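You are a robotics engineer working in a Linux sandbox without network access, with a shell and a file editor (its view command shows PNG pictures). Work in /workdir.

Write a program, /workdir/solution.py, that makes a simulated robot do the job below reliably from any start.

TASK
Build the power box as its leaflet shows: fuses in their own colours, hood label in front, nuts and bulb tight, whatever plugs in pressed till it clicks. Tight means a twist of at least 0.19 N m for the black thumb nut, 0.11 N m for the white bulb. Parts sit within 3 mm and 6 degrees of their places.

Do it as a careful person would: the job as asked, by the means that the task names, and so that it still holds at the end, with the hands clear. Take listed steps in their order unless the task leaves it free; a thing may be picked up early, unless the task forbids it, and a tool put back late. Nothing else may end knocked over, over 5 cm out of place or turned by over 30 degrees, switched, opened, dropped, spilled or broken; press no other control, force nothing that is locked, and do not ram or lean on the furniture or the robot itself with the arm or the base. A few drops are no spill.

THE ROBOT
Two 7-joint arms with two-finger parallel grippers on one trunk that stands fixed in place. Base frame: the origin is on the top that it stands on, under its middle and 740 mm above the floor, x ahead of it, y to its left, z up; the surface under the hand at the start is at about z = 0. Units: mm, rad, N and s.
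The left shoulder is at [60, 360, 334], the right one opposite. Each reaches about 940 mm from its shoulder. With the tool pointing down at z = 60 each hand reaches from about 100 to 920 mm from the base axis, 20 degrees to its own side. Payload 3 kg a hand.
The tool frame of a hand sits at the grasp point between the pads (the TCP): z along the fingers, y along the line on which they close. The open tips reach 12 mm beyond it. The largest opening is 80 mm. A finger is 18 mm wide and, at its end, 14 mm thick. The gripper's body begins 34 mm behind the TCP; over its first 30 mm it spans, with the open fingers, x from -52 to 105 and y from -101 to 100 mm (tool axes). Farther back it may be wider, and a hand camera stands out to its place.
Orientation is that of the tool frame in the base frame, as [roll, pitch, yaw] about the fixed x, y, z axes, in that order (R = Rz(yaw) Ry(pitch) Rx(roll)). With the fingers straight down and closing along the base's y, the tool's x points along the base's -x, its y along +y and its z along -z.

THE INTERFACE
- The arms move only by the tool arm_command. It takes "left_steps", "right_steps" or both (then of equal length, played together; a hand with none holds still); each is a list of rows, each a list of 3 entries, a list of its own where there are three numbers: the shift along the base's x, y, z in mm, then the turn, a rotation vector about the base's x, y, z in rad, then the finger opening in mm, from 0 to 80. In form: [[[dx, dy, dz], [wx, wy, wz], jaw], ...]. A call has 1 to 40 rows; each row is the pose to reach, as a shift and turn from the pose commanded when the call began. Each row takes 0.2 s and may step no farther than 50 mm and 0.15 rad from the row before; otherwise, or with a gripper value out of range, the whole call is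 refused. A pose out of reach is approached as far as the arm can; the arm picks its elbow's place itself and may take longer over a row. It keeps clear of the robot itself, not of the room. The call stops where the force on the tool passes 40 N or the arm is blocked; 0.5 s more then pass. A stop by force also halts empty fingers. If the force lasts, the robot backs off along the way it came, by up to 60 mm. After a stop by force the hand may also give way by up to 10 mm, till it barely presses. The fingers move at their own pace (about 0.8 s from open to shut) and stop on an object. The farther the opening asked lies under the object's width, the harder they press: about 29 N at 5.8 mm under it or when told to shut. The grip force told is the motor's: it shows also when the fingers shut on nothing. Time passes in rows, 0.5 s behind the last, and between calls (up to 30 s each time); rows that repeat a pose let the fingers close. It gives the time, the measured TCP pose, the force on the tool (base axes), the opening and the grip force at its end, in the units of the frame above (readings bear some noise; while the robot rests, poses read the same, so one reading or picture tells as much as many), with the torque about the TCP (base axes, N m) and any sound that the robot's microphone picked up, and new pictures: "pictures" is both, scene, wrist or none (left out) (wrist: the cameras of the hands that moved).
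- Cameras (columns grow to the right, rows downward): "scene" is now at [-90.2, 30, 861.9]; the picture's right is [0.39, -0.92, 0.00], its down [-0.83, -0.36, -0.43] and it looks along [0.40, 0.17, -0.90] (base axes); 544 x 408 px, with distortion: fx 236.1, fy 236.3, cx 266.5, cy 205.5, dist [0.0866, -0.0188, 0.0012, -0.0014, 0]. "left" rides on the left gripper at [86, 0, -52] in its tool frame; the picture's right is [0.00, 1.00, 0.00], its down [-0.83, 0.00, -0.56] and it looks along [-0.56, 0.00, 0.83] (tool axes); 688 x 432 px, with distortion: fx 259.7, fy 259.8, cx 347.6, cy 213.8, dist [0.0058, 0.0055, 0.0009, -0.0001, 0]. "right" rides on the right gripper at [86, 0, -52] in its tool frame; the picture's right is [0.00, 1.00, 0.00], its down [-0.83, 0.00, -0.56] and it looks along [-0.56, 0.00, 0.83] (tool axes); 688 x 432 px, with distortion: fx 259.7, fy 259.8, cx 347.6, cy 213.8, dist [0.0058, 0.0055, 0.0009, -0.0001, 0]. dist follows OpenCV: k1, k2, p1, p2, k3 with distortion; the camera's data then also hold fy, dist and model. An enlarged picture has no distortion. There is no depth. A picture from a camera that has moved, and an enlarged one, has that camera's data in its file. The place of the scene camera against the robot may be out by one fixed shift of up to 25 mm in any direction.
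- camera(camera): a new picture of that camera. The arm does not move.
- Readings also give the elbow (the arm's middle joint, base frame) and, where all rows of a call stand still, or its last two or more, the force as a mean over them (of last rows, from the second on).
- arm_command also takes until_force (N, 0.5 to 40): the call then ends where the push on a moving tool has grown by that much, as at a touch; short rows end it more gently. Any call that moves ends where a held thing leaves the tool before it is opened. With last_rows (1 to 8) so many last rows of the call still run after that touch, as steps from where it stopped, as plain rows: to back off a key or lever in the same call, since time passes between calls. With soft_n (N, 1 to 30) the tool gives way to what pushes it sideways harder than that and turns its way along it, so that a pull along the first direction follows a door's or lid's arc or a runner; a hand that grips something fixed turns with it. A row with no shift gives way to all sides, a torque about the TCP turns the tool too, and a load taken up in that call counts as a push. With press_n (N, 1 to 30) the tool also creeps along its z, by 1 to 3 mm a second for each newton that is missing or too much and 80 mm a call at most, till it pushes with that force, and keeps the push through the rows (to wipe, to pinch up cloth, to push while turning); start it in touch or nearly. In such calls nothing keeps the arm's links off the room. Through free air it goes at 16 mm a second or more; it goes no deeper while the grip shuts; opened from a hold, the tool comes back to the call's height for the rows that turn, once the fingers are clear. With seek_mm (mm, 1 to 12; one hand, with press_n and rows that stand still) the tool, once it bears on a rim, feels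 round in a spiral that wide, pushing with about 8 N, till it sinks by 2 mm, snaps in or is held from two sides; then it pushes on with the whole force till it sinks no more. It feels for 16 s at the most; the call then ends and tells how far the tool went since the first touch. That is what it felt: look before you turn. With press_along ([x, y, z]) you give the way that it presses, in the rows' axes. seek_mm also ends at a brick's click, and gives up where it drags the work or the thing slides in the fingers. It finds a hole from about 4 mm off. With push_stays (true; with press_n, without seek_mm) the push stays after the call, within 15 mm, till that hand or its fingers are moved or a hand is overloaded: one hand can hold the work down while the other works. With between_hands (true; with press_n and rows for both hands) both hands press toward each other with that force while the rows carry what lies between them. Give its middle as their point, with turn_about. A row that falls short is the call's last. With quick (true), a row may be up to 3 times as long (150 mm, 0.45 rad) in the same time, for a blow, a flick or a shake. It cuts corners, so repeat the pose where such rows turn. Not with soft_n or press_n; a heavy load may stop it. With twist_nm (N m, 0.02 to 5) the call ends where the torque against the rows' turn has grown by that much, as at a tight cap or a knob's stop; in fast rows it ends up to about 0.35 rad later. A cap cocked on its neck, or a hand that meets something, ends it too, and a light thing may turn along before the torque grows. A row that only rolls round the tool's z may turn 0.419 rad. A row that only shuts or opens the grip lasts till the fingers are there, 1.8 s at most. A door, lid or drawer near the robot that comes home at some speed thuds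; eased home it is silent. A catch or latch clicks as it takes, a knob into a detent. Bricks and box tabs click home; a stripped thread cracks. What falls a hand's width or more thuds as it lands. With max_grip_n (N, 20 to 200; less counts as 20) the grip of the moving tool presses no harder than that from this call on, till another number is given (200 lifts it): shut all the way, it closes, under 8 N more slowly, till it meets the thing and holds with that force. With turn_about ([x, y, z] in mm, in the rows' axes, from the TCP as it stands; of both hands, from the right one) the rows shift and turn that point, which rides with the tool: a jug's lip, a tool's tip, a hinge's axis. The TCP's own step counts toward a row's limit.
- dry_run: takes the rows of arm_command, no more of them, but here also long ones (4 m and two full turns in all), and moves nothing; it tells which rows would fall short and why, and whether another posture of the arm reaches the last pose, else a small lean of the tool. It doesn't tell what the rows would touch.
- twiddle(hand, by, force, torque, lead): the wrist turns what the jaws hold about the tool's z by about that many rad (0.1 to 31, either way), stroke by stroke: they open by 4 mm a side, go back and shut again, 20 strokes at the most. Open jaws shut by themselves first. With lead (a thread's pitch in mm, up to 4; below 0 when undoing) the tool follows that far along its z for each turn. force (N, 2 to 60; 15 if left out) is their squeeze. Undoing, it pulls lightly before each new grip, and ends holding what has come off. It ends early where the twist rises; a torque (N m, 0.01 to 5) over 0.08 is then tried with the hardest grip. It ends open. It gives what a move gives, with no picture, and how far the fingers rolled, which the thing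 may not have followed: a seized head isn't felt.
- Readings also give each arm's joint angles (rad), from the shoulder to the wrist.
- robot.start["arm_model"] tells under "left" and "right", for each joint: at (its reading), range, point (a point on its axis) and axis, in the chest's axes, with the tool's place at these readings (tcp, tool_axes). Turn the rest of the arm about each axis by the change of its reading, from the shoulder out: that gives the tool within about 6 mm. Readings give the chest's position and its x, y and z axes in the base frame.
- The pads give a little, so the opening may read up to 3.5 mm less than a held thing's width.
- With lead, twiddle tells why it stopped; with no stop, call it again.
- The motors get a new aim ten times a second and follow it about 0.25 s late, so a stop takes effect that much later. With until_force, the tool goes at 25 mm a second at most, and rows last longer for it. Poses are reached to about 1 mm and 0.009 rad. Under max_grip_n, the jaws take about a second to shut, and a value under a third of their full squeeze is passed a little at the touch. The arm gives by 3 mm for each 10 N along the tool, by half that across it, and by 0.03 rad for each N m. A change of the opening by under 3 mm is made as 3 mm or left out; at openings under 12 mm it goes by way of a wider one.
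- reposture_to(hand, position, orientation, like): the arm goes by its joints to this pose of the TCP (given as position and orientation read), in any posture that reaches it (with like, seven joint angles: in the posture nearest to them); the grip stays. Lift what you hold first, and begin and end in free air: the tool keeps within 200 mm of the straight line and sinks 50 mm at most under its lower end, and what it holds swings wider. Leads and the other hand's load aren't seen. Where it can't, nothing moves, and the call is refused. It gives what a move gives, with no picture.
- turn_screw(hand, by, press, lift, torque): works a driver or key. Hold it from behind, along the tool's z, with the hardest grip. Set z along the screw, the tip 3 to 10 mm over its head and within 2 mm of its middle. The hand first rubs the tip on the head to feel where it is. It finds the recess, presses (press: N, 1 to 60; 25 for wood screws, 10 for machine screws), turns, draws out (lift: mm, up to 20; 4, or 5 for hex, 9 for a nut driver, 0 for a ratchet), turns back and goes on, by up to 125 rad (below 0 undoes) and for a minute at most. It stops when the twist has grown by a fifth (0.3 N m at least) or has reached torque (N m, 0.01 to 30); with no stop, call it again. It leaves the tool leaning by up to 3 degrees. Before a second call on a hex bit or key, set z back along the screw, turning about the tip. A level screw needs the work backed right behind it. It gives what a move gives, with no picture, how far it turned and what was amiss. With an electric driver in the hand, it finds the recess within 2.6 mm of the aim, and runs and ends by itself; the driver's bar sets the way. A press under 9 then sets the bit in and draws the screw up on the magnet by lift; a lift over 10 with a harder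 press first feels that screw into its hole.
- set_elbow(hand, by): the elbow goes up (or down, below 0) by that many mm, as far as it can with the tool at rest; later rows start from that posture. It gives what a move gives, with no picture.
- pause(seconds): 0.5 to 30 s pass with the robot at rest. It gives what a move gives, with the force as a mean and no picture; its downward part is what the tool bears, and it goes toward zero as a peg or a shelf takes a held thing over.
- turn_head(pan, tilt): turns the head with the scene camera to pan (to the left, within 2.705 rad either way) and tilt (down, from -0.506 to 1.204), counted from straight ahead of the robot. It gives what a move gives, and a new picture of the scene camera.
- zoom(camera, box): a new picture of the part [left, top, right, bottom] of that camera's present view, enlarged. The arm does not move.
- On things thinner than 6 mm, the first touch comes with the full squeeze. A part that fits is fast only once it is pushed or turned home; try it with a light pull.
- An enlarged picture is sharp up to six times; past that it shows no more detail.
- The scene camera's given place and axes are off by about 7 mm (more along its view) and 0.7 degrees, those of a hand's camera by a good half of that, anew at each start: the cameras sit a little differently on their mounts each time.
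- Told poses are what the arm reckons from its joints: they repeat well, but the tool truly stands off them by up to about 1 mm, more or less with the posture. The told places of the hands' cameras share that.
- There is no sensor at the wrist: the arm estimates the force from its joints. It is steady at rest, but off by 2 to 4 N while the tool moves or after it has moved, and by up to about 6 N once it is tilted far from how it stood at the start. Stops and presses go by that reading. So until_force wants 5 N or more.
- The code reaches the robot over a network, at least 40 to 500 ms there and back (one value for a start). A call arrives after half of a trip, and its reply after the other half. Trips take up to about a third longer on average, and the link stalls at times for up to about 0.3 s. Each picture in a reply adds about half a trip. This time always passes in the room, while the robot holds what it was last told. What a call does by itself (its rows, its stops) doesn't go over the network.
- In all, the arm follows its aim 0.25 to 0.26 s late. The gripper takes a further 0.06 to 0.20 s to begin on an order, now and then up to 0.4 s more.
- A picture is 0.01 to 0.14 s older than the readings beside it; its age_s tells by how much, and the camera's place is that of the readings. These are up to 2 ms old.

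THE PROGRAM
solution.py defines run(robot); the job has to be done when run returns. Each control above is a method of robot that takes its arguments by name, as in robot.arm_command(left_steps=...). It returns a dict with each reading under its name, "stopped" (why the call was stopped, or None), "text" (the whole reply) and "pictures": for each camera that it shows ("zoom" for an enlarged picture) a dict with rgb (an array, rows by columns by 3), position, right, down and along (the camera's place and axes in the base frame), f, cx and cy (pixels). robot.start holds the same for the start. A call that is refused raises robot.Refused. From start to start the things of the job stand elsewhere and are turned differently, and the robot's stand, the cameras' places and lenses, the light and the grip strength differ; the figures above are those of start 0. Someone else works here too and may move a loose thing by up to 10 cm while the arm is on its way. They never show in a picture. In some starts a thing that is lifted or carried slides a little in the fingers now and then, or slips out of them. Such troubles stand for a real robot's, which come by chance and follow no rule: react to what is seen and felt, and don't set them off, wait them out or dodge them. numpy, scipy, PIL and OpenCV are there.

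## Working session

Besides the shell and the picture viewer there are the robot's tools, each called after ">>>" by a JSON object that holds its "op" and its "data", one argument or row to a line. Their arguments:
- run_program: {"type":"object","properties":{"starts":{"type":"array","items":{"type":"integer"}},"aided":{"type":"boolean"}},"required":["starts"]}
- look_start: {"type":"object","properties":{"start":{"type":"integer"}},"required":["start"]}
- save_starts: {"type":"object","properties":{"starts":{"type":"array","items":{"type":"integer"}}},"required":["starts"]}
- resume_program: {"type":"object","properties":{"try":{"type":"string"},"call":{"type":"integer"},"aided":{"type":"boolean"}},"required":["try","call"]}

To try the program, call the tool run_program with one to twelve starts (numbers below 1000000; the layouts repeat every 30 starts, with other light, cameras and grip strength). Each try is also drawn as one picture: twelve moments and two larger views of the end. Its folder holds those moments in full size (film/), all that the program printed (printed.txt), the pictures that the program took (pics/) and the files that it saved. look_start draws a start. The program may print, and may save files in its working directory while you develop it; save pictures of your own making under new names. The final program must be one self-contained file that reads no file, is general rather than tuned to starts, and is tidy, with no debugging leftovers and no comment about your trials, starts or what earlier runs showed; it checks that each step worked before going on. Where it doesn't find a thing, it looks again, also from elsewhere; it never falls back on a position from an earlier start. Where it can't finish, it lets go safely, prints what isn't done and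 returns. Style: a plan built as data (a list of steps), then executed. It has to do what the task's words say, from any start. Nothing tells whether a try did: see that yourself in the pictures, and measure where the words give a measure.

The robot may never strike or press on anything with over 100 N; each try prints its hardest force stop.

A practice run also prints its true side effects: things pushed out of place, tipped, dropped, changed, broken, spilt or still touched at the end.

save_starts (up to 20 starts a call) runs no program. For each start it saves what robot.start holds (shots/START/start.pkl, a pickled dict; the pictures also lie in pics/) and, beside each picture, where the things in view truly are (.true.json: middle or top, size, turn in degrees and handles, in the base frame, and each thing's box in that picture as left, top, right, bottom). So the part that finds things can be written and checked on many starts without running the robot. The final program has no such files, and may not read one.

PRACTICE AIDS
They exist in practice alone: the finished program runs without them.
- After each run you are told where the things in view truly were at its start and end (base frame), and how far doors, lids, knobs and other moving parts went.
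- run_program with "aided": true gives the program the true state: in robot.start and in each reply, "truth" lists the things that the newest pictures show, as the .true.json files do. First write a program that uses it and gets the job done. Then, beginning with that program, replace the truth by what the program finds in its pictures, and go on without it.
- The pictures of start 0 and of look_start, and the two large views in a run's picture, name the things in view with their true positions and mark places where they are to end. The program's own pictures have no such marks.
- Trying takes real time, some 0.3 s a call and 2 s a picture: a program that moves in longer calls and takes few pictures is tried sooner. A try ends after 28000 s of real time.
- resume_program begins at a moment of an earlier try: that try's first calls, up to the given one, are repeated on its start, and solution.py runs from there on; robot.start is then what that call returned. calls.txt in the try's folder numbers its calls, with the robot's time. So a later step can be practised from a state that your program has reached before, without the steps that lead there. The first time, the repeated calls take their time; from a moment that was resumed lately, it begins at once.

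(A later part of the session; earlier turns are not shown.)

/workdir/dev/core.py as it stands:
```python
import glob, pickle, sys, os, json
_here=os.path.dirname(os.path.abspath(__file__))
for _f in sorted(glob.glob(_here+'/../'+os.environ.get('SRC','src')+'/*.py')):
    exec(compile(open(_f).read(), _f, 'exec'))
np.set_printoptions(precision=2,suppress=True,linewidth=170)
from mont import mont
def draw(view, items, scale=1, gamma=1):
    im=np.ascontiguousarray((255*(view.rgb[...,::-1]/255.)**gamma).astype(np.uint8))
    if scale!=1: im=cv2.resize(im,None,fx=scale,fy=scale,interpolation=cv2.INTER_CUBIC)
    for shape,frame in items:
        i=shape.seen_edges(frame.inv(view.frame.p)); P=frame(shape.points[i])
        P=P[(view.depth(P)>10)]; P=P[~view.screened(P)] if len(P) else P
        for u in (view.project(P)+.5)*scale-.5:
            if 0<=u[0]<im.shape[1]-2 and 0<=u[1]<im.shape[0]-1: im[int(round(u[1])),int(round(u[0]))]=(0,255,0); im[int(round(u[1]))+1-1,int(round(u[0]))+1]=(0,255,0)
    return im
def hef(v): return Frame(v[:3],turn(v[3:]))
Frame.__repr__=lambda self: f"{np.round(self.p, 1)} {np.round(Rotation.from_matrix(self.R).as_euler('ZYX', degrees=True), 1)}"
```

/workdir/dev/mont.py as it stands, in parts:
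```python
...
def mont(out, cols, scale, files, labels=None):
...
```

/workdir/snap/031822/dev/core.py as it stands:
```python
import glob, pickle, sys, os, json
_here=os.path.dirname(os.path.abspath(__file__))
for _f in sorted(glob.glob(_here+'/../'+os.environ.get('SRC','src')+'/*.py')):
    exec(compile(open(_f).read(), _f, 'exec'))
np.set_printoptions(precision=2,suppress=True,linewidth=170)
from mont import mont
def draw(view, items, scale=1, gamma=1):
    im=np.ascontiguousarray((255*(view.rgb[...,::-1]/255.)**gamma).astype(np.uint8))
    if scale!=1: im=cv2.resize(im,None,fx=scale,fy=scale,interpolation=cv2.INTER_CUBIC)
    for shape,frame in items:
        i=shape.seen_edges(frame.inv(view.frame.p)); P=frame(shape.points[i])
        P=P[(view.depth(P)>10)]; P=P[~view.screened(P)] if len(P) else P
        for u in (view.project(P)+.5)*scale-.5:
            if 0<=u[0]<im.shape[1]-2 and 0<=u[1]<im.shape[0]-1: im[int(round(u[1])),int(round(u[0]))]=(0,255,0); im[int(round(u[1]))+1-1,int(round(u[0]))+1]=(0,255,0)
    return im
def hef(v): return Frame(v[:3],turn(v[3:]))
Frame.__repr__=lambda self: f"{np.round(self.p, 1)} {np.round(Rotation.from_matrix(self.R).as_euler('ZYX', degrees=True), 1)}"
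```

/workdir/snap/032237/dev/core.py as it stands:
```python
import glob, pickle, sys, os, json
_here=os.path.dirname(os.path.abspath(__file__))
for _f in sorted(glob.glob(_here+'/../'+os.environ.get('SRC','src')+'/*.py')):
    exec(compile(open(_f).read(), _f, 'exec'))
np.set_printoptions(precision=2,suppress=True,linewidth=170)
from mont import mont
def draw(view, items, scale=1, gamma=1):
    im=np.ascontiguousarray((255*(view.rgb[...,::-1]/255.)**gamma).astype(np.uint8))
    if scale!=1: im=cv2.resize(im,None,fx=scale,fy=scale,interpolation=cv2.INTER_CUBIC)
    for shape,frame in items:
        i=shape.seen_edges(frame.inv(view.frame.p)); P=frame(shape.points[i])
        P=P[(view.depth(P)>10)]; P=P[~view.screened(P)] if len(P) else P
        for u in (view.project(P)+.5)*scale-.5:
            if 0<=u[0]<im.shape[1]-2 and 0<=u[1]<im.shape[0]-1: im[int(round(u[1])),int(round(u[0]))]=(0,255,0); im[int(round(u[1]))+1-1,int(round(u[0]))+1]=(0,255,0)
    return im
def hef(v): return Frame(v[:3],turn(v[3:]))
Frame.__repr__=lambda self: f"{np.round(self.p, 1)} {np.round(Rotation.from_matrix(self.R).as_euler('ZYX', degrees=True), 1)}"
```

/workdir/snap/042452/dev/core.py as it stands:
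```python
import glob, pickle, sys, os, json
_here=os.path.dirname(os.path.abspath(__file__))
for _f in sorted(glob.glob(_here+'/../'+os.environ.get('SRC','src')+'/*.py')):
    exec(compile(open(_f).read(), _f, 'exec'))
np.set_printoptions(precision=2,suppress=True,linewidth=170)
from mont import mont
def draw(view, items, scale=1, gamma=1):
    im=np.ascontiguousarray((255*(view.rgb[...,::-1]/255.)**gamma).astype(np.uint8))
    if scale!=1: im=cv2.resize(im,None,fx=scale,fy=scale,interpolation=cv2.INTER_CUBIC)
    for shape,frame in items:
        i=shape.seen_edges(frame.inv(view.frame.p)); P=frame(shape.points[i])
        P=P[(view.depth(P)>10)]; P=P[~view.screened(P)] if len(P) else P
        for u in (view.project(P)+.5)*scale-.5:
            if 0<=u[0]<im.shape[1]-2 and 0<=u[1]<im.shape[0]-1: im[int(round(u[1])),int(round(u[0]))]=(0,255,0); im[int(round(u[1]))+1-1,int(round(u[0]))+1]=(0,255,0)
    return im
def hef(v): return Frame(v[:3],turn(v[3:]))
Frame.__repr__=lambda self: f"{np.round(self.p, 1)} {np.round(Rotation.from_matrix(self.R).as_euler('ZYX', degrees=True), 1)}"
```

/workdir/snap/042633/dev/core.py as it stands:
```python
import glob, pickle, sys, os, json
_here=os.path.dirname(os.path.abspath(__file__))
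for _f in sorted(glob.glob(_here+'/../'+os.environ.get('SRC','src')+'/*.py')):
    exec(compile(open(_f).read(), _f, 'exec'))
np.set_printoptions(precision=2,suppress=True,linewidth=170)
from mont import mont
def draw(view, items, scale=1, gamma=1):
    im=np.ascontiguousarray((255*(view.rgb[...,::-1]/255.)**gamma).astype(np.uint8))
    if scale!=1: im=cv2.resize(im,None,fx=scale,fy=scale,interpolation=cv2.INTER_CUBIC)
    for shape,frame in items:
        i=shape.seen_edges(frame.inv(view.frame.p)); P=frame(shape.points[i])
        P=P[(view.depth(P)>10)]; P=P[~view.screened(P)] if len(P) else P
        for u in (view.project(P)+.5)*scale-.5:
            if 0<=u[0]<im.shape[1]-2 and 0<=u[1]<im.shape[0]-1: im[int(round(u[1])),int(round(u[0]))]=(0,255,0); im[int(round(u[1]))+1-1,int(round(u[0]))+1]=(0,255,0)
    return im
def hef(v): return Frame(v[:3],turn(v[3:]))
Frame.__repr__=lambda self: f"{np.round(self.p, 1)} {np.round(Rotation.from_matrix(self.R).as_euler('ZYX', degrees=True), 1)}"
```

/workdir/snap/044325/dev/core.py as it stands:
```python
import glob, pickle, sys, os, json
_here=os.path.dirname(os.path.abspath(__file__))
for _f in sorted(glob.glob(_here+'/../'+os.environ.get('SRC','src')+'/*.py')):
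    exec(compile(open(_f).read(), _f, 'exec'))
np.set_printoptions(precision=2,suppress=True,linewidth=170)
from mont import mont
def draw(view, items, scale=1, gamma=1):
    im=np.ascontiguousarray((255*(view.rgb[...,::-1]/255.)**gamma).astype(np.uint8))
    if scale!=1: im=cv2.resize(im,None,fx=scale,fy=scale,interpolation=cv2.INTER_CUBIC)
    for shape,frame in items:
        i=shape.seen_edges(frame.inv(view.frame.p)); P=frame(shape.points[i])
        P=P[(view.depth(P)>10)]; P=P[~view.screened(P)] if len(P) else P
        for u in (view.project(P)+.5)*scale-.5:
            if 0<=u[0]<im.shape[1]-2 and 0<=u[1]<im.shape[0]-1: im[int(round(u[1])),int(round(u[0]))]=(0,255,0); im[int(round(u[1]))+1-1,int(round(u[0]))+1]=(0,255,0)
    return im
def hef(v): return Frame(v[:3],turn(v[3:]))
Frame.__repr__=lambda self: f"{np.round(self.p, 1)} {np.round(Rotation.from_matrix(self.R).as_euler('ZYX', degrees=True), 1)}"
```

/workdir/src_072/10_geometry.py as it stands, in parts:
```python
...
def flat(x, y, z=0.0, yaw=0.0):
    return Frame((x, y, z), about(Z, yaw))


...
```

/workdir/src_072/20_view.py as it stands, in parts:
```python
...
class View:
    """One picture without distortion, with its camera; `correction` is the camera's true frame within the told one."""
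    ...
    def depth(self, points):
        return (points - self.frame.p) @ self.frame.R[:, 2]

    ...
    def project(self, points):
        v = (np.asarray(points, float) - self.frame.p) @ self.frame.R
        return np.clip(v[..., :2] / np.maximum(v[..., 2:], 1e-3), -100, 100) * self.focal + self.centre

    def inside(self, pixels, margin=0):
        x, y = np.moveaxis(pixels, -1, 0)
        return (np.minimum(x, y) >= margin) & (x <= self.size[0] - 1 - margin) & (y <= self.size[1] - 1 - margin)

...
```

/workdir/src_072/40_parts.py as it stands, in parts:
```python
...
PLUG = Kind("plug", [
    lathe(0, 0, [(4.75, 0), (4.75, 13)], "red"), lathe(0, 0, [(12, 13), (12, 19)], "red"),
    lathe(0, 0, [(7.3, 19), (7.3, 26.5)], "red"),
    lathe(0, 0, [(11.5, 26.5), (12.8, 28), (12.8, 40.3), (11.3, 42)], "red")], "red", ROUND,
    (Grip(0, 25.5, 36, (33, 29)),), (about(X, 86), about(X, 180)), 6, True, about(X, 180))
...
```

>>> {"op": "run_program", "data": {
  "starts": [330,331,332,333,334,335,336,337,338,339]
}}

```text
start 330: the program ran to its end; ended at 899 s after 713 calls; force stops 0; side effects: none; picture: runs/072_start330/film.png
truly, at the start (base frame, mm): power box chassis middle [252.0, 179.0, 51.0], turned -95.0 degrees; large blue cell middle [94.0, 80.0, 34.0], turned -170.0 degrees; large blue cell middle [262.0, -22.0, 34.0], turned 94.0 degrees; large blue cell middle [249.0, -90.0, 34.0], turned 104.0 degrees; large blue cell middle [538.0, -120.0, 34.0], turned 176.0 degrees; large blue cell middle [84.0, -116.0, 34.0], turned -70.0 degrees; large blue cell middle [542.0, -62.0, 34.0], turned 120.0 degrees; contact plate middle [421.0, 328.0, 9.0], turned -102.0 degrees; red fuse middle [395.0, 30.0, 25.0], turned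 -90.0 degrees; blue fuse middle [395.0, -30.0, 25.0], turned -90.0 degrees; yellow relay middle [437.0, 187.0, 20.0], turned 88.0 degrees; charger board middle [395.0, -139.0, 34.0], turned -90.0 degrees; black thumb nut middle [388.0, 158.0, 8.0], turned -121.0 degrees; black thumb nut middle [456.0, 141.0, 8.0], turned 101.0 degrees; orange hood middle [387.0, 592.0, 68.0], turned 128.0 degrees; red isolator plug middle [395.0, -190.0, 27.0], turned -90.0 degrees
truly, at the end (base frame, mm): power box chassis middle [252.0, 179.0, 51.0], turned -95.0 degrees; large blue cell middle [230.0, 221.0, 48.0], turned 165.0 degrees; contact plate middle [256.0, 219.0, 91.0], turned -95.0 degrees; yellow relay middle [244.0, 102.0, 38.0], turned 85.0 degrees; black thumb nut middle [249.0, 148.0, 95.0], turned 64.0 degrees; orange hood middle [252.0, 179.0, 82.0], turned -96.0 degrees; red isolator plug middle [243.0, 88.0, 142.0], turned 71.0 degrees; white bulb middle [261.0, 271.0, 155.0], turned -60.0 degrees; power box leaflet middle [601.0, 204.0, 133.0], turned -92.0 degrees
done: cell 1 into its well
done: cell 2 into its well
done: cell 3 into its well
done: cell 4 into its well
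done: cell 5 into its well
done: cell 6 into its well
done: red fuse into the red holder
done: blue fuse into the blue holder
done: relay into its socket
done: charger board into its slot
done: contact plate over the studs
done: thumb nut 1 onto its stud
thumb nut 2 onto its stud: the thumb nut isn't where it was
done: thumb nut 2 onto its stud
done: hood on, label in front
done: plug into MAIN
done: bulb into LAMP

start 331: the program ran to its end; ended at 1650 s after 975 calls; force stops 0; side effects: none; picture: runs/072_start331/film.png
truly, at the start (base frame, mm): power box chassis middle [216.0, -108.0, 51.0], turned -119.0 degrees; large blue cell middle [537.0, -439.0, 34.0], turned 174.0 degrees; large blue cell middle [302.0, -327.0, 34.0], turned -110.0 degrees; large blue cell middle [587.0, -523.0, 34.0], turned 139.0 degrees; large blue cell middle [421.0, -642.0, 34.0], turned 78.0 degrees; large blue cell middle [240.0, -607.0, 34.0], turned -12.0 degrees; contact plate middle [434.0, -21.0, 9.0], turned -95.0 degrees; red fuse middle [435.0, -311.0, 25.0], turned -91.0 degrees; blue fuse middle [434.0, -371.0, 25.0], turned -91.0 degrees; yellow relay middle [302.0, -486.0, 20.0], turned -111.0 degrees; charger board middle [432.0, -480.0, 34.0], turned -91.0 degrees; black thumb nut middle [466.0, -160.0, 8.0], turned -93.0 degrees; black thumb nut middle [408.0, -210.0, 8.0], turned -172.0 degrees; orange hood middle [307.0, 267.0, 68.0], turned -129.0 degrees; red isolator plug middle [449.0, -595.0, 12.0], turned -7.0 degrees; white bulb middle [346.0, -564.0, 33.0], turned 72.0 degrees
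truly, at the end (base frame, mm): power box chassis middle [215.0, -108.0, 51.0], turned -119.0 degrees; orange hood middle [215.0, -108.0, 82.0], turned -119.0 degrees; red isolator plug middle [171.0, -189.0, 142.0], turned -44.0 degrees; white bulb middle [260.0, -28.0, 155.0], turned -79.0 degrees; power box leaflet middle [650.0, -114.0, 133.0], turned -86.0 degrees
done: cell 1 into its well
done: cell 2 into its well
done: cell 3 into its well
done: cell 4 into its well
done: cell 5 into its well
done: cell 6 into its well
done: red fuse into the red holder
done: blue fuse into the blue holder
relay into its socket: the relay is turned otherwise than was thought
done: relay into its socket
charger board into its slot: the way in isn't as planned
charger board into its slot: the charger board isn't where it was
done: charger board into its slot
done: contact plate over the studs
done: thumb nut 1 onto its stud
done: thumb nut 2 onto its stud
done: hood on, label in front
done: plug into MAIN
done: bulb into LAMP

start 332: the program ran to its end; ended at 1785 s after 1102 calls; force stops 0; side effects: none; picture: runs/072_start332/film.png
truly, at the start (base frame, mm): power box chassis middle [302.0, 302.0, 51.0], turned 88.0 degrees; large blue cell middle [149.0, 168.0, 34.0], turned 0.0 degrees; large blue cell middle [640.0, -3.0, 34.0], turned -102.0 degrees; large blue cell middle [89.0, 86.0, 34.0], turned 32.0 degrees; large blue cell middle [365.0, 100.0, 34.0], turned 74.0 degrees; large blue cell middle [222.0, -145.0, 34.0], turned 168.0 degrees; large blue cell middle [237.0, 78.0, 34.0], turned 76.0 degrees; contact plate middle [460.0, 348.0, 9.0], turned 105.0 degrees; red fuse middle [500.0, 198.0, 5.0], turned -18.0 degrees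; blue fuse middle [445.0, 20.0, 25.0], turned -90.0 degrees; yellow relay middle [375.0, -4.0, 20.0], turned -19.0 degrees; charger board middle [445.0, -89.0, 34.0], turned -90.0 degrees; black thumb nut middle [420.0, 219.0, 8.0], turned -72.0 degrees; black thumb nut middle [495.0, 160.0, 8.0], turned -87.0 degrees; orange hood middle [208.0, 616.0, 68.0], turned 158.0 degrees; red isolator plug middle [443.0, -220.0, 21.0], turned 138.0 degrees
truly, at the end (base frame, mm): power box chassis middle [302.0, 302.0, 51.0], turned 88.0 degrees; contact plate middle [300.0, 261.0, 91.0], turned 88.0 degrees; red fuse middle [347.0, 379.0, 35.0], turned -92.0 degrees; black thumb nut middle [303.0, 334.0, 95.0], turned -93.0 degrees; black thumb nut middle [298.0, 190.0, 95.0], turned -95.0 degrees; orange hood middle [302.0, 302.0, 82.0], turned 88.0 degrees; red isolator plug middle [306.0, 394.0, 142.0], turned -55.0 degrees; white bulb middle [299.0, 210.0, 155.0], turned -113.0 degrees; wooden fuse holder middle [444.0, -30.0, 10.0], turned -90.0 degrees; power box leaflet middle [657.0, 258.0, 133.0], turned -91.0 degrees
done: cell 1 into its well
done: cell 2 into its well
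done: cell 3 into its well
done: cell 4 into its well
done: cell 5 into its well
cell 6 into its well: the arm didn't get where it was sent
done: cell 6 into its well
done: red fuse into the red holder
done: blue fuse into the blue holder
done: relay into its socket
done: charger board into its slot
contact plate over the studs: the chassis isn't where it was
contact plate over the studs: the thumb nut isn't where it was
contact plate over the studs: the chassis isn't where it was
contact plate over the studs: the thumb nut isn't where it was
contact plate over the studs: the chassis isn't where it was
contact plate over the studs: the chassis isn't where it was
done: contact plate over the studs
done: thumb nut 1 onto its stud
thumb nut 2 onto its stud: the thumb nut is out of reach
thumb nut 2 onto its stud: the thumb nut is out of reach
thumb nut 2 onto its stud: the thumb nut is out of reach
done: thumb nut 2 onto its stud
done: hood on, label in front
done: plug into MAIN
done: bulb into LAMP

start 333: the program ran to its end; ended at 1174 s after 829 calls; force stops 0; side effects: none; picture: runs/072_start333/film.png
truly, at the start (base frame, mm): power box chassis middle [257.0, 284.0, 51.0], turned -91.0 degrees; large blue cell middle [267.0, -86.0, 34.0], turned 149.0 degrees; large blue cell middle [107.0, 225.0, 34.0], turned -56.0 degrees; large blue cell middle [182.0, -90.0, 34.0], turned 34.0 degrees; large blue cell middle [89.0, 138.0, 34.0], turned 67.0 degrees; large blue cell middle [244.0, 20.0, 34.0], turned -126.0 degrees; large blue cell middle [484.0, -161.0, 34.0], turned -37.0 degrees; contact plate middle [409.0, 333.0, 9.0], turned -87.0 degrees; red fuse middle [395.0, 80.0, 25.0], turned -90.0 degrees; blue fuse middle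 [396.0, -39.0, 25.0], turned 125.0 degrees; yellow relay middle [519.0, -33.0, 20.0], turned -126.0 degrees; charger board middle [395.0, -89.0, 34.0], turned -90.0 degrees; black thumb nut middle [402.0, 207.0, 8.0], turned -99.0 degrees; black thumb nut middle [300.0, 52.0, 8.0], turned -94.0 degrees; orange hood middle [243.0, 630.0, 68.0], turned 153.0 degrees; red isolator plug middle [395.0, -140.0, 27.0], turned -90.0 degrees
truly, at the end (base frame, mm): power box chassis middle [257.0, 284.0, 51.0], turned -91.0 degrees; large blue cell middle [233.0, 324.0, 48.0], turned 52.0 degrees; contact plate middle [257.0, 325.0, 91.0], turned 90.0 degrees; red fuse middle [214.0, 207.0, 35.0], turned -91.0 degrees; blue fuse middle [298.0, 206.0, 36.0], turned 89.0 degrees; yellow relay middle [256.0, 207.0, 38.0], turned -91.0 degrees; charger board middle [256.0, 165.0, 43.0], turned -91.0 degrees; black thumb nut middle [259.0, 396.0, 95.0], turned -29.0 degrees; orange hood middle [257.0, 284.0, 82.0], turned -91.0 degrees; red isolator plug middle [256.0, 192.0, 142.0], turned -25.0 degrees; white bulb middle [258.0, 376.0, 155.0], turned 158.0 degrees; power box leaflet middle [581.0, 315.0, 133.0], turned -90.0 degrees
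cell 1 into its well: the cell slipped out of the fingers
cell 1 into its well: the arm didn't get where it was sent
done: cell 1 into its well
done: cell 2 into its well
done: cell 3 into its well
done: cell 4 into its well
done: cell 5 into its well
cell 6 into its well: the arm didn't get where it was sent
done: cell 6 into its well
done: red fuse into the red holder
done: blue fuse into the blue holder
relay into its socket: the relay is turned otherwise than was thought
done: relay into its socket
done: charger board into its slot
done: contact plate over the studs
done: thumb nut 1 onto its stud
done: thumb nut 2 onto its stud
hood on, label in front: the hood slipped out of the fingers
done: hood on, label in front
done: plug into MAIN
done: bulb into LAMP

start 334: the program ran to its end; ended at 1126 s after 833 calls; force stops 0; side effects: none; picture: runs/072_start334/film.png
truly, at the start (base frame, mm): power box chassis middle [305.0, 250.0, 51.0], turned -90.0 degrees; large blue cell middle [170.0, 254.0, 34.0], turned 58.0 degrees; large blue cell middle [158.0, -39.0, 34.0], turned -2.0 degrees; large blue cell middle [503.0, -257.0, 34.0], turned 132.0 degrees; large blue cell middle [177.0, 183.0, 34.0], turned 99.0 degrees; large blue cell middle [138.0, 17.0, 34.0], turned -114.0 degrees; large blue cell middle [206.0, -94.0, 34.0], turned -32.0 degrees; contact plate middle [455.0, 419.0, 9.0], turned 104.0 degrees; red fuse middle [457.0, 95.0, 25.0], turned -91.0 degrees; blue fuse middle [456.0, -35.0, 26.0], turned -18.0 degrees; yellow relay middle [543.0, 22.0, 14.0], turned 47.0 degrees; charger board middle [455.0, -73.0, 34.0], turned -91.0 degrees; black thumb nut middle [458.0, 274.0, 8.0], turned -99.0 degrees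; black thumb nut middle [422.0, 171.0, 8.0], turned -110.0 degrees; orange hood middle [280.0, 590.0, 68.0], turned -100.0 degrees; red isolator plug middle [381.0, -106.0, 21.0], turned 11.0 degrees
truly, at the end (base frame, mm): power box chassis middle [304.0, 250.0, 51.0], turned -90.0 degrees; contact plate middle [304.0, 289.0, 91.0], turned 90.0 degrees; red fuse middle [263.0, 171.0, 35.0], turned -90.0 degrees; blue fuse middle [347.0, 172.0, 35.0], turned -90.0 degrees; yellow relay middle [305.0, 171.0, 38.0], turned 90.0 degrees; charger board middle [305.0, 131.0, 43.0], turned -89.0 degrees; black thumb nut middle [304.0, 362.0, 95.0], turned -119.0 degrees; black thumb nut middle [305.0, 218.0, 95.0], turned -148.0 degrees; orange hood middle [304.0, 250.0, 82.0], turned -90.0 degrees; red isolator plug middle [305.0, 158.0, 142.0], turned 19.0 degrees; white bulb middle [304.0, 342.0, 155.0], turned -57.0 degrees; power box leaflet middle [629.0, 295.0, 133.0], turned -90.0 degrees
done: cell 1 into its well
done: cell 2 into its well
done: cell 3 into its well
done: cell 4 into its well
done: cell 5 into its well
done: cell 6 into its well
done: red fuse into the red holder
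blue fuse into the blue holder: the way in isn't as planned
blue fuse into the blue holder: the rack isn't where it was
blue fuse into the blue holder: the way in isn't as planned
done: blue fuse into the blue holder
relay into its socket: the relay lies otherwise than was thought
done: relay into its socket
charger board into its slot: the charger board lies otherwise than was thought
done: charger board into its slot
done: contact plate over the studs
done: thumb nut 1 onto its stud
done: thumb nut 2 onto its stud
done: hood on, label in front
done: plug into MAIN
done: bulb into LAMP

start 335: the program ran to its end; ended at 1313 s after 914 calls; force stops 0; side effects: none; picture: runs/072_start335/film.png
truly, at the start (base frame, mm): power box chassis middle [147.0, -34.0, 51.0], turned 93.0 degrees; large blue cell middle [276.0, -81.0, 34.0], turned -177.0 degrees; large blue cell middle [254.0, -490.0, 34.0], turned 18.0 degrees; large blue cell middle [301.0, -662.0, 34.0], turned 160.0 degrees; large blue cell middle [274.0, -421.0, 34.0], turned -156.0 degrees; large blue cell middle [358.0, -427.0, 34.0], turned 104.0 degrees; contact plate middle [415.0, -34.0, 9.0], turned -82.0 degrees; red fuse middle [473.0, -365.0, 25.0], turned -94.0 degrees; blue fuse middle [469.0, -425.0, 25.0], turned -94.0 degrees; yellow relay middle [290.0, -311.0, 20.0], turned 159.0 degrees; charger board middle [462.0, -534.0, 34.0], turned -94.0 degrees; black thumb nut middle [358.0, -229.0, 8.0], turned -73.0 degrees; black thumb nut middle [336.0, -184.0, 8.0], turned -92.0 degrees; orange hood middle [414.0, 166.0, 68.0], turned 0.0 degrees; red isolator plug middle [459.0, -585.0, 27.0], turned -94.0 degrees; white bulb middle [361.0, -596.0,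 33.0], turned -145.0 degrees
truly, at the end (base frame, mm): power box chassis middle [147.0, -34.0, 51.0], turned 93.0 degrees; contact plate middle [150.0, -74.0, 91.0], turned -87.0 degrees; red fuse middle [185.0, 46.0, 36.0], turned -87.0 degrees; orange hood middle [147.0, -34.0, 82.0], turned 93.0 degrees; white bulb middle [152.0, -126.0, 155.0], turned -71.0 degrees
done: cell 1 into its well
done: cell 2 into its well
done: cell 3 into its well
done: cell 4 into its well
done: cell 5 into its well
done: cell 6 into its well
done: red fuse into the red holder
done: blue fuse into the blue holder
done: relay into its socket
charger board into its slot: the charger board lies otherwise than was thought
done: charger board into its slot
done: contact plate over the studs
done: thumb nut 1 onto its stud
done: thumb nut 2 onto its stud
done: hood on, label in front
done: plug into MAIN
done: bulb into LAMP

start 336: the program ran to its end; ended at 1434 s after 807 calls; force stops 1, the hardest at 40 N; side effects: none; picture: runs/072_start336/film.png
truly, at the start (base frame, mm): power box chassis middle [312.0, 78.0, 51.0], turned -92.0 degrees; large blue cell middle [166.0, 91.0, 34.0], turned 48.0 degrees; large blue cell middle [136.0, -80.0, 34.0], turned 129.0 degrees; large blue cell middle [109.0, -218.0, 34.0], turned 75.0 degrees; large blue cell middle [49.0, -115.0, 34.0], turned 56.0 degrees; large blue cell middle [517.0, -337.0, 34.0], turned -159.0 degrees; large blue cell middle [283.0, -196.0, 34.0], turned 116.0 degrees; contact plate middle [460.0, 248.0, 9.0], turned -89.0 degrees; red fuse middle [469.0, -6.0, 25.0], turned -93.0 degrees; blue fuse middle [465.0, -66.0, 25.0], turned -93.0 degrees; yellow relay middle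 [551.0, -159.0, 20.0], turned -132.0 degrees; charger board middle [459.0, -174.0, 34.0], turned -93.0 degrees; black thumb nut middle [434.0, 107.0, 8.0], turned -42.0 degrees; black thumb nut middle [454.0, 56.0, 8.0], turned -81.0 degrees; orange hood middle [273.0, 470.0, 68.0], turned -86.0 degrees; red isolator plug middle [456.0, -225.0, 27.0], turned -93.0 degrees
truly, at the end (base frame, mm): power box chassis middle [312.0, 78.0, 51.0], turned -92.0 degrees; contact plate middle [313.0, 118.0, 91.0], turned -92.0 degrees; red fuse middle [267.0, 2.0, 35.0], turned -92.0 degrees; blue fuse middle [351.0, -2.0, 35.0], turned 88.0 degrees; yellow relay middle [309.0, 0.0, 38.0], turned -92.0 degrees; charger board middle [308.0, -41.0, 43.0], turned -92.0 degrees; black thumb nut middle [315.0, 190.0, 95.0], turned -76.0 degrees; black thumb nut middle [311.0, 46.0, 95.0], turned -106.0 degrees; orange hood middle [312.0, 78.0, 82.0], turned -92.0 degrees; red isolator plug middle [309.0, -14.0, 142.0], turned -62.0 degrees; white bulb middle [315.0, 170.0, 155.0], turned 44.0 degrees; power box leaflet middle [625.0, 223.0, 133.0], turned -92.0 degrees; wooden fuse holder middle [463.0, -115.0, 10.0], turned -93.0 degrees
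done: cell 1 into its well
done: cell 2 into its well
done: cell 3 into its well
done: cell 4 into its well
done: cell 5 into its well
done: cell 6 into its well
done: red fuse into the red holder
done: blue fuse into the blue holder
relay into its socket: the relay is turned otherwise than was thought
done: relay into its socket
done: charger board into its slot
contact plate over the studs: the contact plate isn't where it was
done: contact plate over the studs
done: thumb nut 1 onto its stud
done: thumb nut 2 onto its stud
done: hood on, label in front
done: plug into MAIN
done: bulb into LAMP

start 337: the program ran to its end; ended at 1738 s after 938 calls; force stops 3, the hardest at 40 N; side effects: none; picture: runs/072_start337/film.png
truly, at the start (base frame, mm): power box chassis middle [170.0, -103.0, 51.0], turned -85.0 degrees; large blue cell middle [611.0, -408.0, 34.0], turned 142.0 degrees; large blue cell middle [287.0, -546.0, 34.0], turned 95.0 degrees; large blue cell middle [387.0, -600.0, 34.0], turned -30.0 degrees; large blue cell middle [332.0, -201.0, 34.0], turned -165.0 degrees; large blue cell middle [234.0, -320.0, 34.0], turned -60.0 degrees; contact plate middle [351.0, -36.0, 9.0], turned 83.0 degrees; red fuse middle [451.0, -247.0, 25.0], turned -90.0 degrees; blue fuse middle [451.0, -307.0, 25.0], turned -90.0 degrees; yellow relay middle [297.0, -303.0, 20.0], turned 53.0 degrees; charger board middle [451.0, -415.0, 34.0], turned -90.0 degrees; black thumb nut middle [435.0, 57.0, 8.0], turned -129.0 degrees; black thumb nut middle [455.0, -23.0, 8.0], turned 36.0 degrees; orange hood middle [335.0, 275.0, 68.0], turned -128.0 degrees; red isolator plug middle [451.0, -467.0, 27.0], turned -90.0 degrees; white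 bulb middle [275.0, -431.0, 39.0], turned -124.0 degrees
truly, at the end (base frame, mm): power box chassis middle [170.0, -103.0, 51.0], turned -85.0 degrees; large blue cell middle [141.0, -66.0, 48.0], turned -114.0 degrees; large blue cell middle [145.0, -105.0, 48.0], turned -149.0 degrees; large blue cell middle [192.0, -62.0, 48.0], turned -129.0 degrees; large blue cell middle [137.0, -25.0, 48.0], turned -173.0 degrees; large blue cell middle [196.0, -101.0, 48.0], turned 17.0 degrees; large blue cell middle [188.0, -21.0, 48.0], turned 107.0 degrees; contact plate middle [351.0, -36.0, 9.0], turned 83.0 degrees; red fuse middle [135.0, -184.0, 35.0], turned -85.0 degrees; blue fuse middle [219.0, -177.0, 35.0], turned -85.0 degrees; yellow relay middle [177.0, -181.0, 38.0], turned 95.0 degrees; charger board middle [176.0, -223.0, 47.0], turned -86.0 degrees; black thumb nut middle [435.0, 57.0, 8.0], turned -129.0 degrees; black thumb nut middle [455.0, -23.0, 8.0], turned 36.0 degrees; orange hood middle [335.0, 275.0, 68.0], turned -128.0 degrees; white bulb middle [275.0, -431.0, 39.0], turned -124.0 degrees
cell 5 into its well
done: cell 6 into its well
done: red fuse into the red holder
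done: blue fuse into the blue holder
done: relay into its socket
charger board into its slot: the charger board lies otherwise than was thought
charger board into its slot: the charger board isn't where it was
charger board into its slot: the charger board isn't where it was
charger board into its slot: the charger board lies otherwise than was thought
charger board into its slot: the fingers met something
charger board into its slot: the fingers met something
charger board into its slot: the charger board lies otherwise than was thought
charger board into its slot: the charger board isn't where it was
charger board into its slot: the charger board is nowhere to be seen
charger board into its slot: the charger board lies otherwise than was thought
charger board into its slot: there is too little room at the charger board
charger board into its slot: the charger board lies otherwise than was thought
charger board into its slot: there is too little room at the charger board
charger board into its slot: the charger board lies otherwise than was thought
charger board into its slot: the charger board lies otherwise than was thought
charger board into its slot: the fingers met something
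charger board into its slot: the other arm can't make room
charger board into its slot: the charger board isn't where it was
charger board into its slot: the charger board isn't where it was
charger board into its slot: the charger board is nowhere to be seen
charger board into its slot: the charger board lies otherwise than was thought
charger board into its slot: there is too little room at the charger board
charger board into its slot: the charger board lies otherwise than was thought
charger board into its slot: the charger board isn't where it was
charger board into its slot: the charger board lies otherwise than was thought
charger board into its slot: the charger board lies otherwise than was thought
charger board into its slot: the charger board isn't where it was
charger board into its slot: the charger board isn't where it was
charger board into its slot: the charger board is nowhere to be seen
charger board into its slot: the charger board isn't where it was
NOT DONE: charger board into its slot
NOT DONE: contact plate over the studs
NOT DONE: thumb nut 1 onto its stud
NOT DONE: thumb nut 2 onto its stud
NOT DONE: hood on, label in front
NOT DONE: plug into MAIN
NOT DONE: bulb into LAMP

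start 338: the program ran to its end; ended at 1103 s after 764 calls; force stops 0; side effects: none; picture: runs/072_start338/film.png
truly, at the start (base frame, mm): power box chassis middle [206.0, 177.0, 51.0], turned 16.0 degrees; large blue cell middle [310.0, -47.0, 34.0], turned 177.0 degrees; large blue cell middle [505.0, 69.0, 34.0], turned 52.0 degrees; large blue cell middle [560.0, -164.0, 34.0], turned 35.0 degrees; large blue cell middle [133.0, -35.0, 34.0], turned -14.0 degrees; large blue cell middle [607.0, -246.0, 34.0], turned -82.0 degrees; large blue cell middle [352.0, -124.0, 34.0], turned -16.0 degrees; contact plate middle [452.0, 271.0, 9.0], turned -87.0 degrees; red fuse middle [446.0, -18.0, 25.0], turned -90.0 degrees; blue fuse middle [446.0, -78.0, 25.0], turned -90.0 degrees; yellow relay middle [340.0, -339.0, 20.0], turned 75.0 degrees; charger board middle [446.0, -186.0, 34.0], turned -90.0 degrees; black thumb nut middle [398.0, 89.0, 8.0], turned -92.0 degrees; black thumb nut middle [445.0, 141.0, 8.0], turned -60.0 degrees; orange hood middle [315.0, 505.0, 68.0], turned 90.0 degrees; red isolator plug middle [447.0, -238.0, 27.0], turned -90.0 degrees
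truly, at the end (base frame, mm): orange hood middle [205.0, 176.0, 82.0], turned 16.0 degrees; white bulb middle [117.0, 151.0, 155.0], turned -114.0 degrees
done: cell 1 into its well
done: cell 2 into its well
done: cell 3 into its well
done: cell 4 into its well
done: cell 5 into its well
done: cell 6 into its well
done: red fuse into the red holder
done: blue fuse into the blue holder
relay into its socket: the relay is turned otherwise than was thought
done: relay into its socket
done: charger board into its slot
done: contact plate over the studs
done: thumb nut 1 onto its stud
thumb nut 2 onto its stud: the thumb nut lies otherwise than was thought
thumb nut 2 onto its stud: the thumb nut lies otherwise than was thought
done: thumb nut 2 onto its stud
done: hood on, label in front
done: plug into MAIN
done: bulb into LAMP

start 339: the program ran to its end; ended at 1159 s after 759 calls; force stops 1, the hardest at 40 N; side effects: none; picture: runs/072_start339/film.png
truly, at the start (base frame, mm): power box chassis middle [236.0, 118.0, 51.0], turned -86.0 degrees; large blue cell middle [115.0, 47.0, 34.0], turned 84.0 degrees; large blue cell middle [138.0, -144.0, 34.0], turned 81.0 degrees; large blue cell middle [339.0, -258.0, 34.0], turned 157.0 degrees; large blue cell middle [162.0, -212.0, 34.0], turned -7.0 degrees; large blue cell middle [392.0, -462.0, 34.0], turned -3.0 degrees; large blue cell middle [276.0, -188.0, 34.0], turned -61.0 degrees; contact plate middle [426.0, 171.0, 9.0], turned -68.0 degrees; red fuse middle [467.0, -101.0, 25.0], turned -92.0 degrees; blue fuse middle [464.0, -161.0, 25.0], turned -92.0 degrees; yellow relay middle [271.0, -116.0, 20.0], turned 164.0 degrees; charger board middle [460.0, -270.0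, 34.0], turned -92.0 degrees; black thumb nut middle [470.0, 44.0, 8.0], turned -118.0 degrees; black thumb nut middle [421.0, -15.0, 8.0], turned -115.0 degrees; orange hood middle [396.0, 469.0, 68.0], turned -103.0 degrees; red isolator plug middle [346.0, -386.0, 21.0], turned -88.0 degrees
truly, at the end (base frame, mm): power box chassis middle [236.0, 118.0, 51.0], turned -86.0 degrees; contact plate middle [233.0, 157.0, 91.0], turned -86.0 degrees; red fuse middle [200.0, 37.0, 35.0], turned -86.0 degrees; blue fuse middle [283.0, 43.0, 35.0], turned 94.0 degrees; black thumb nut middle [228.0, 230.0, 95.0], turned -89.0 degrees; orange hood middle [236.0, 118.0, 82.0], turned -86.0 degrees; red isolator plug middle [242.0, 26.0, 142.0], turned -55.0 degrees; white bulb middle [229.0, 210.0, 155.0], turned -161.0 degrees
done: cell 1 into its well
done: cell 2 into its well
done: cell 3 into its well
done: cell 4 into its well
done: cell 5 into its well
cell 6 into its well: the arm didn't get where it was sent
done: cell 6 into its well
done: red fuse into the red holder
done: blue fuse into the blue holder
done: relay into its socket
done: charger board into its slot
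done: contact plate over the studs
done: thumb nut 1 onto its stud
done: thumb nut 2 onto its stud
done: hood on, label in front
done: plug into MAIN
done: bulb into LAMP
```

```bash
cd /workdir && cmp solution.py dev/solution_072.py && ls runs/072_start337 runs/072_start337/film && python - <<'E'
import sys; sys.path.insert(0,'dev')
import cv2,glob,numpy as np
ims=[]
for s in (335,338):
    im=cv2.imread(f'runs/072_start{s}/film.png'); print(im.shape)
E
cat runs/072_start337/printed.txt | head -14; wc -l runs/072_start337/calls.txt
```

```text
runs/072_start337:
calls.txt
film
film.png
pics
printed.txt
solution.py

runs/072_start337/film:
00_0s.png
01_70s.png
02_121s.png
03_185s.png
04_293s.png
05_405s.png
06_623s.png
07_859s.png
08_1059s.png
09_1250s.png
10_1553s.png
11_1738s.png
(1000, 1280, 3)
(1000, 1280, 3)
done: cell 1 into its well
done: cell 2 into its well
done: cell 3 into its well
done: cell 4 into its well
done: cell 5 into its well
done: cell 6 into its well
done: red fuse into the red holder
done: blue fuse into the blue holder
done: relay into its socket
charger board into its slot: the charger board lies otherwise than was thought
charger board into its slot: the charger board isn't where it was
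charger board into its slot: the charger board isn't where it was
charger board into its slot: the charger board lies otherwise than was thought
charger board into its slot: the fingers met something
938 runs/072_start337/calls.txt
```

View /workdir/runs/072_start335/film.png

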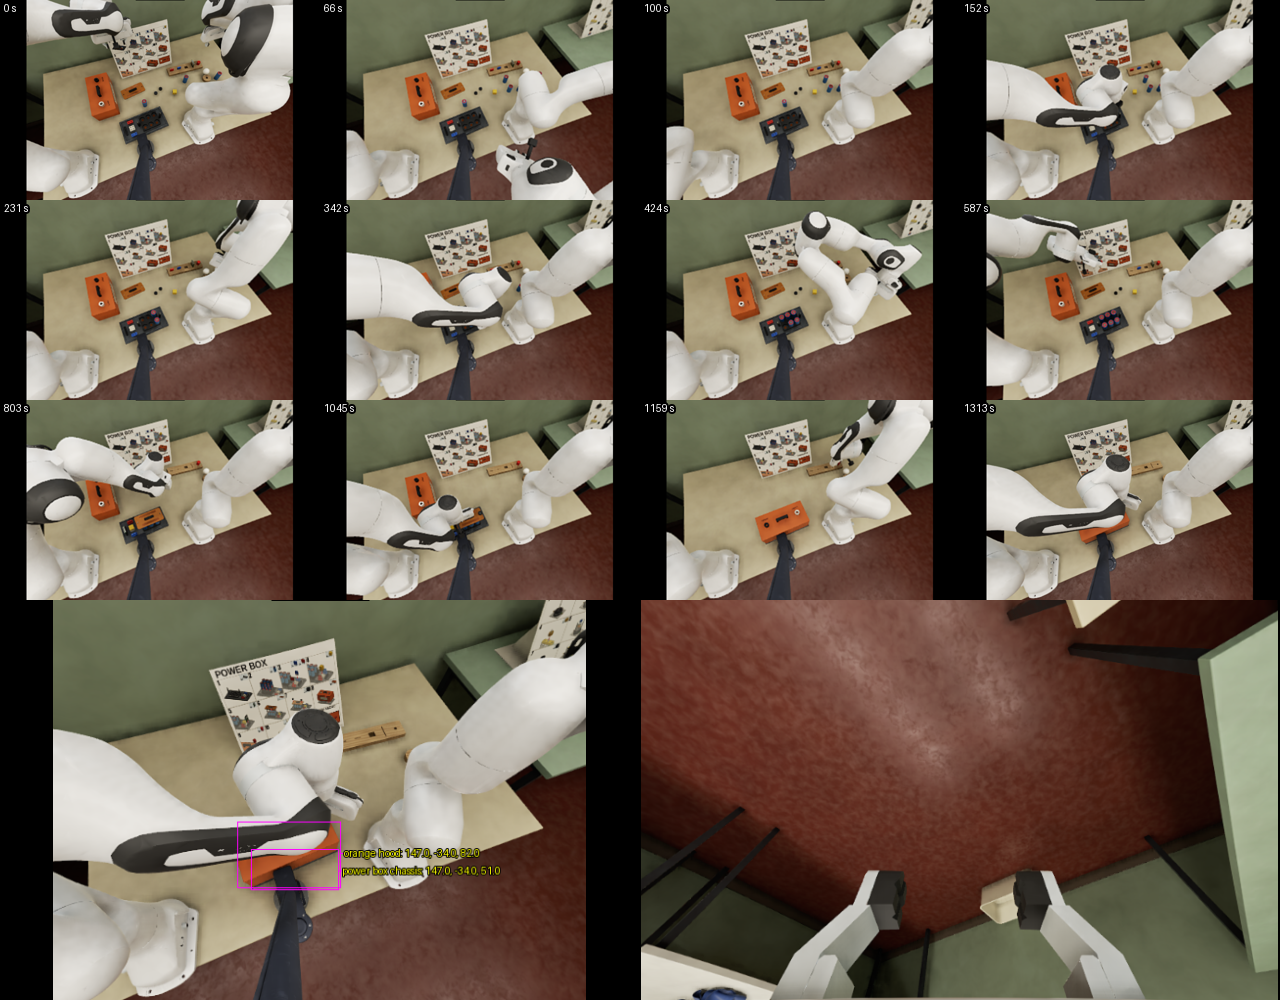

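View /workdir/runs/072_start338/film.png

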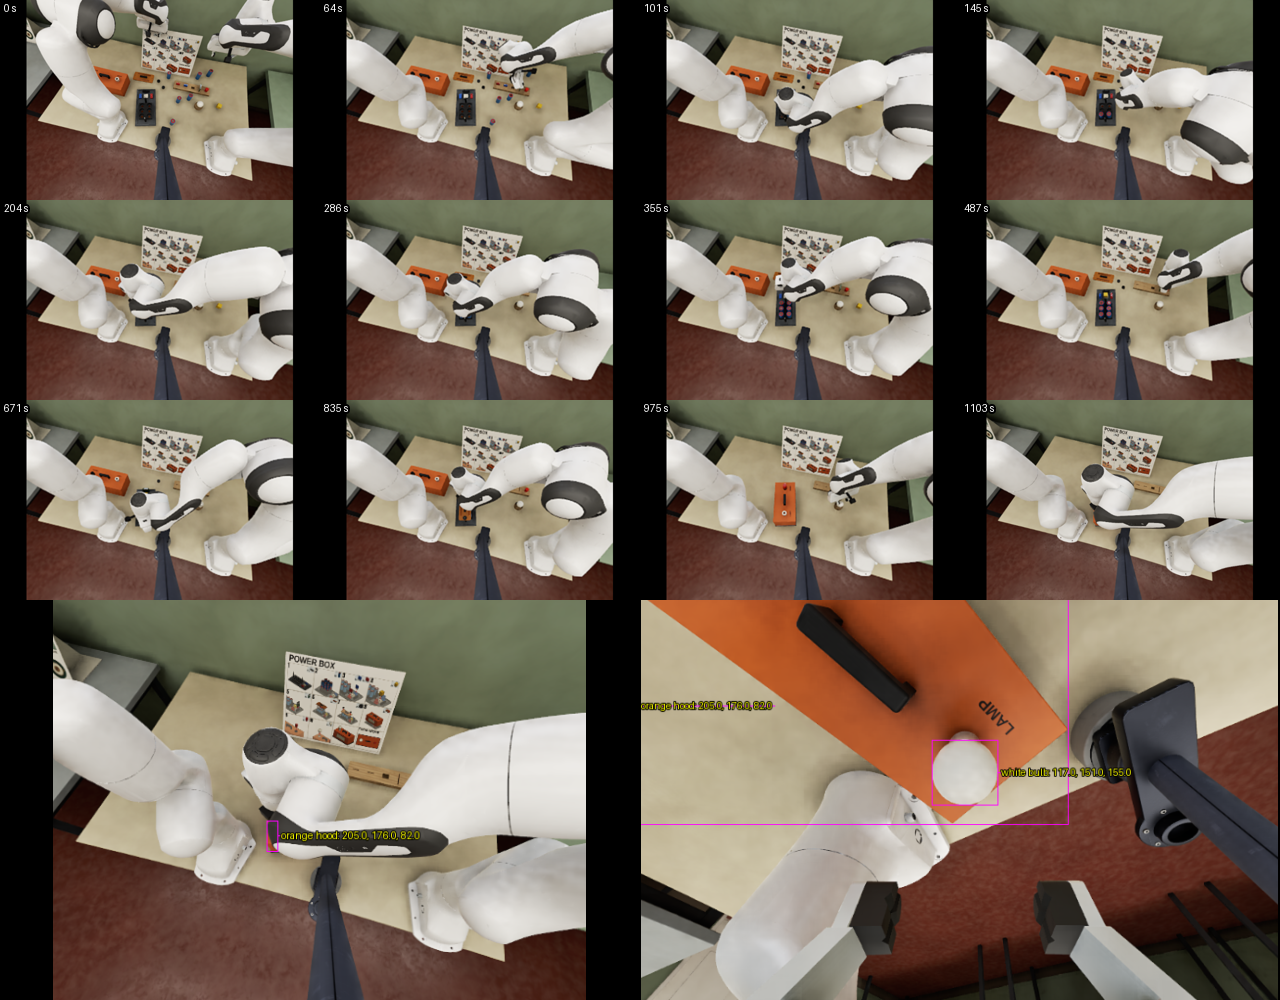

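View /workdir/runs/072_start337/film.png

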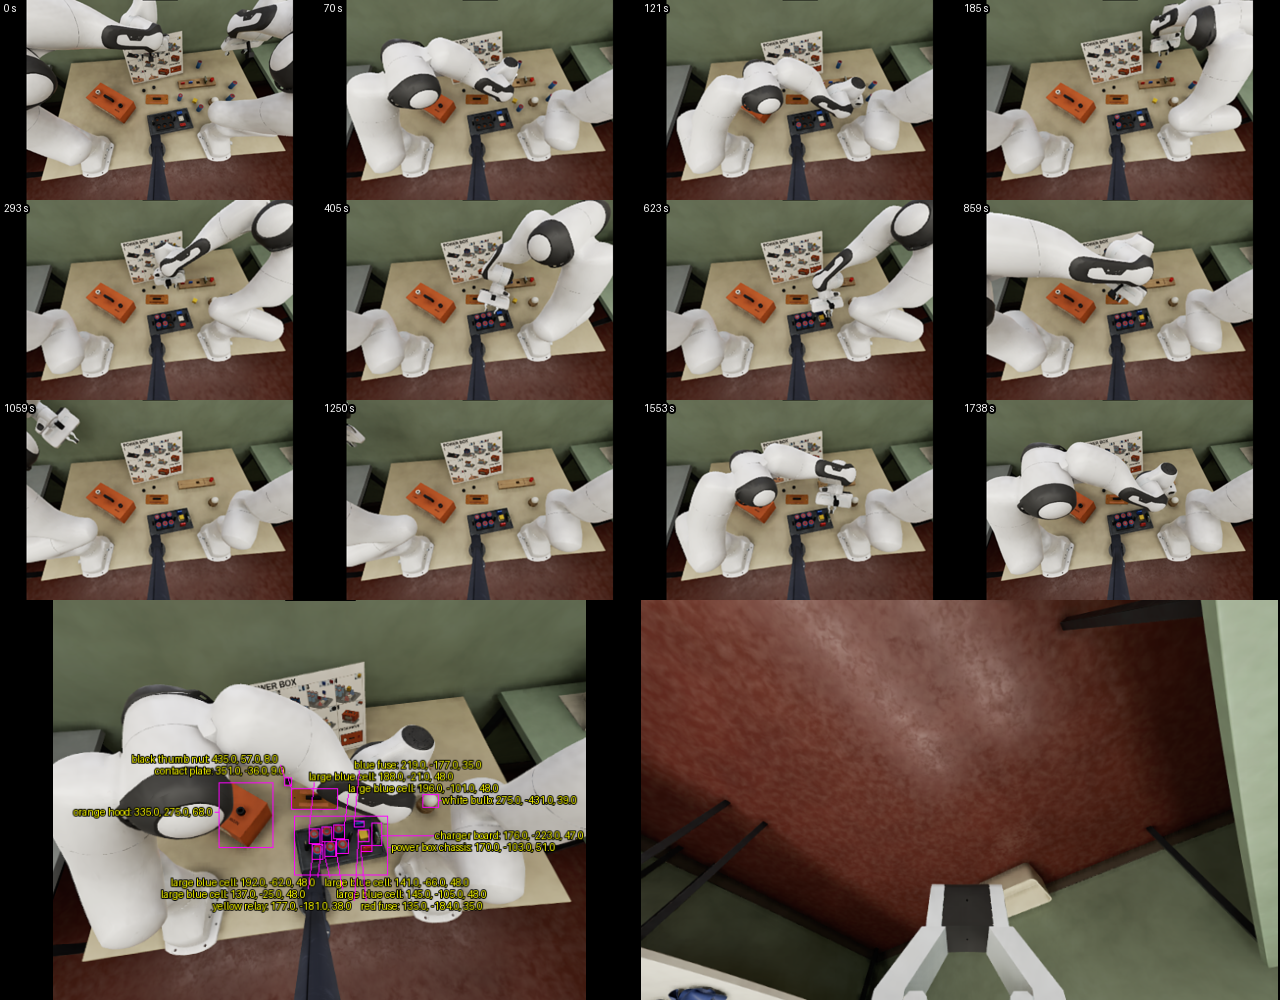

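```bash
cd /workdir && for s in 330 331 332 333 334 335 336 337 338 339; do echo $s clicks $(grep -ci click runs/072_start$s/calls.txt); done; awk '{print}' runs/072_start337/calls.txt | cut -c1-170 | awk -F' ' 'NR>=395 && NR<=400'; grep -n -i -E "click|stopp" runs/072_start337/calls.txt | cut -c1-200 | head -30; ls runs/072_start335/pics | tail -4; ls runs/072_start338/pics | tail -4
```

```text
330 clicks 0
331 clicks 0
332 clicks 0
333 clicks 0
334 clicks 0
335 clicks 0
336 clicks 0
337 clicks 0
338 clicks 0
339 clicks 0
395 631.0 s arm_command
396 632.2 s arm_command
397 649.7 s arm_command
398 651.5 s arm_command
399 653.4 s arm_command
400 655.3 s arm_command
965_zoom.json
965_zoom.png
966_zoom.json
966_zoom.png
817_zoom.json
817_zoom.png
818_zoom.json
818_zoom.png
```

```bash
cd /workdir && python - <<'E'
import sys; sys.path.insert(0,'dev')
from core import *
def load(p):
    d=json.load(open(p)); d['rgb']=cv2.imread(p[:-5]+'.png')[...,::-1]; return View(d)
ims=[];labs=[]
for s,ch in ((335,flat(147,-34,yaw=93)),(338,flat(205.5,176.5,yaw=16))):
    seat=ch@flat(0,0,14)@flat(92,0,107); fs=sorted(glob.glob(f'runs/072_start{s}/pics/*_zoom.json'))[-40:]; got=[]
    for f in fs:
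        v=load(f); c=seat((0,0,25))
        if v.depth(c[None])[0]>60 and v.inside(v.project(c),30): got.append((f,v))
    print(s,[os.path.basename(f)[:3] for f,v in got])
    for f,v in got[-3:]:
        im=cv2.dilate(draw(v,[(PLUG.shape,seat)]),np.ones((2,2))); ims.append(im); labs.append(f'{s} '+os.path.basename(f)[:3])
mont('/tmp/m.png',3,0.6,ims,labs)
E
sed -n 360,420p runs/072_start337/calls.txt | tr '\n' ';' | sed 's/arm_command/A/g' | cut -c1-1500
```

```text
335 ['719', '728', '819', '864', '867', '879', '880', '884']
338 ['572', '643', '648', '675', '708', '711']
360 585.8 s A;361 588.6 s reposture_to;362 591.4 s reposture_to;363 592.9 s A;364 594.7 s A;365 595.8 s A;366 596.1 s zoom;367 598.1 s A;368 599.2 s A;369 599.5 s zoom;370 600.8 s A;371 602.6 s A;372 603.8 s A;373 604.9 s A;374 605.2 s zoom;375 606.5 s A;376 606.9 s zoom;377 607.5 s zoom;378 611.2 s reposture_to;379 612.3 s A;380 612.6 s zoom;381 613.3 s zoom;382 614.8 s A;383 618.9 s A;384 619.2 s zoom;385 620.5 s A;386 621.6 s A;387 623.0 s A;388 624.2 s A;389 625.3 s A;390 625.6 s zoom;391 626.9 s A;392 627.3 s zoom;393 628.6 s A;394 629.6 s A;395 631.0 s A;396 632.2 s A;397 649.7 s A;398 651.5 s A;399 653.4 s A;400 655.3 s A;401 657.1 s A;402 659.8 s A;403 661.0 s A;404 662.1 s A;405 662.5 s zoom;406 663.1 s zoom;407 665.8 s A;408 668.8 s reposture_to;409 671.2 s reposture_to;410 673.1 s reposture_to;411 675.0 s A;412 678.2 s reposture_to;413 681.2 s reposture_to;414 683.5 s reposture_to;415 686.6 s reposture_to;416 687.9 s A;417 689.7 s A;418 690.8 s A;419 691.1 s zoom;420 693.9 s A;
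```

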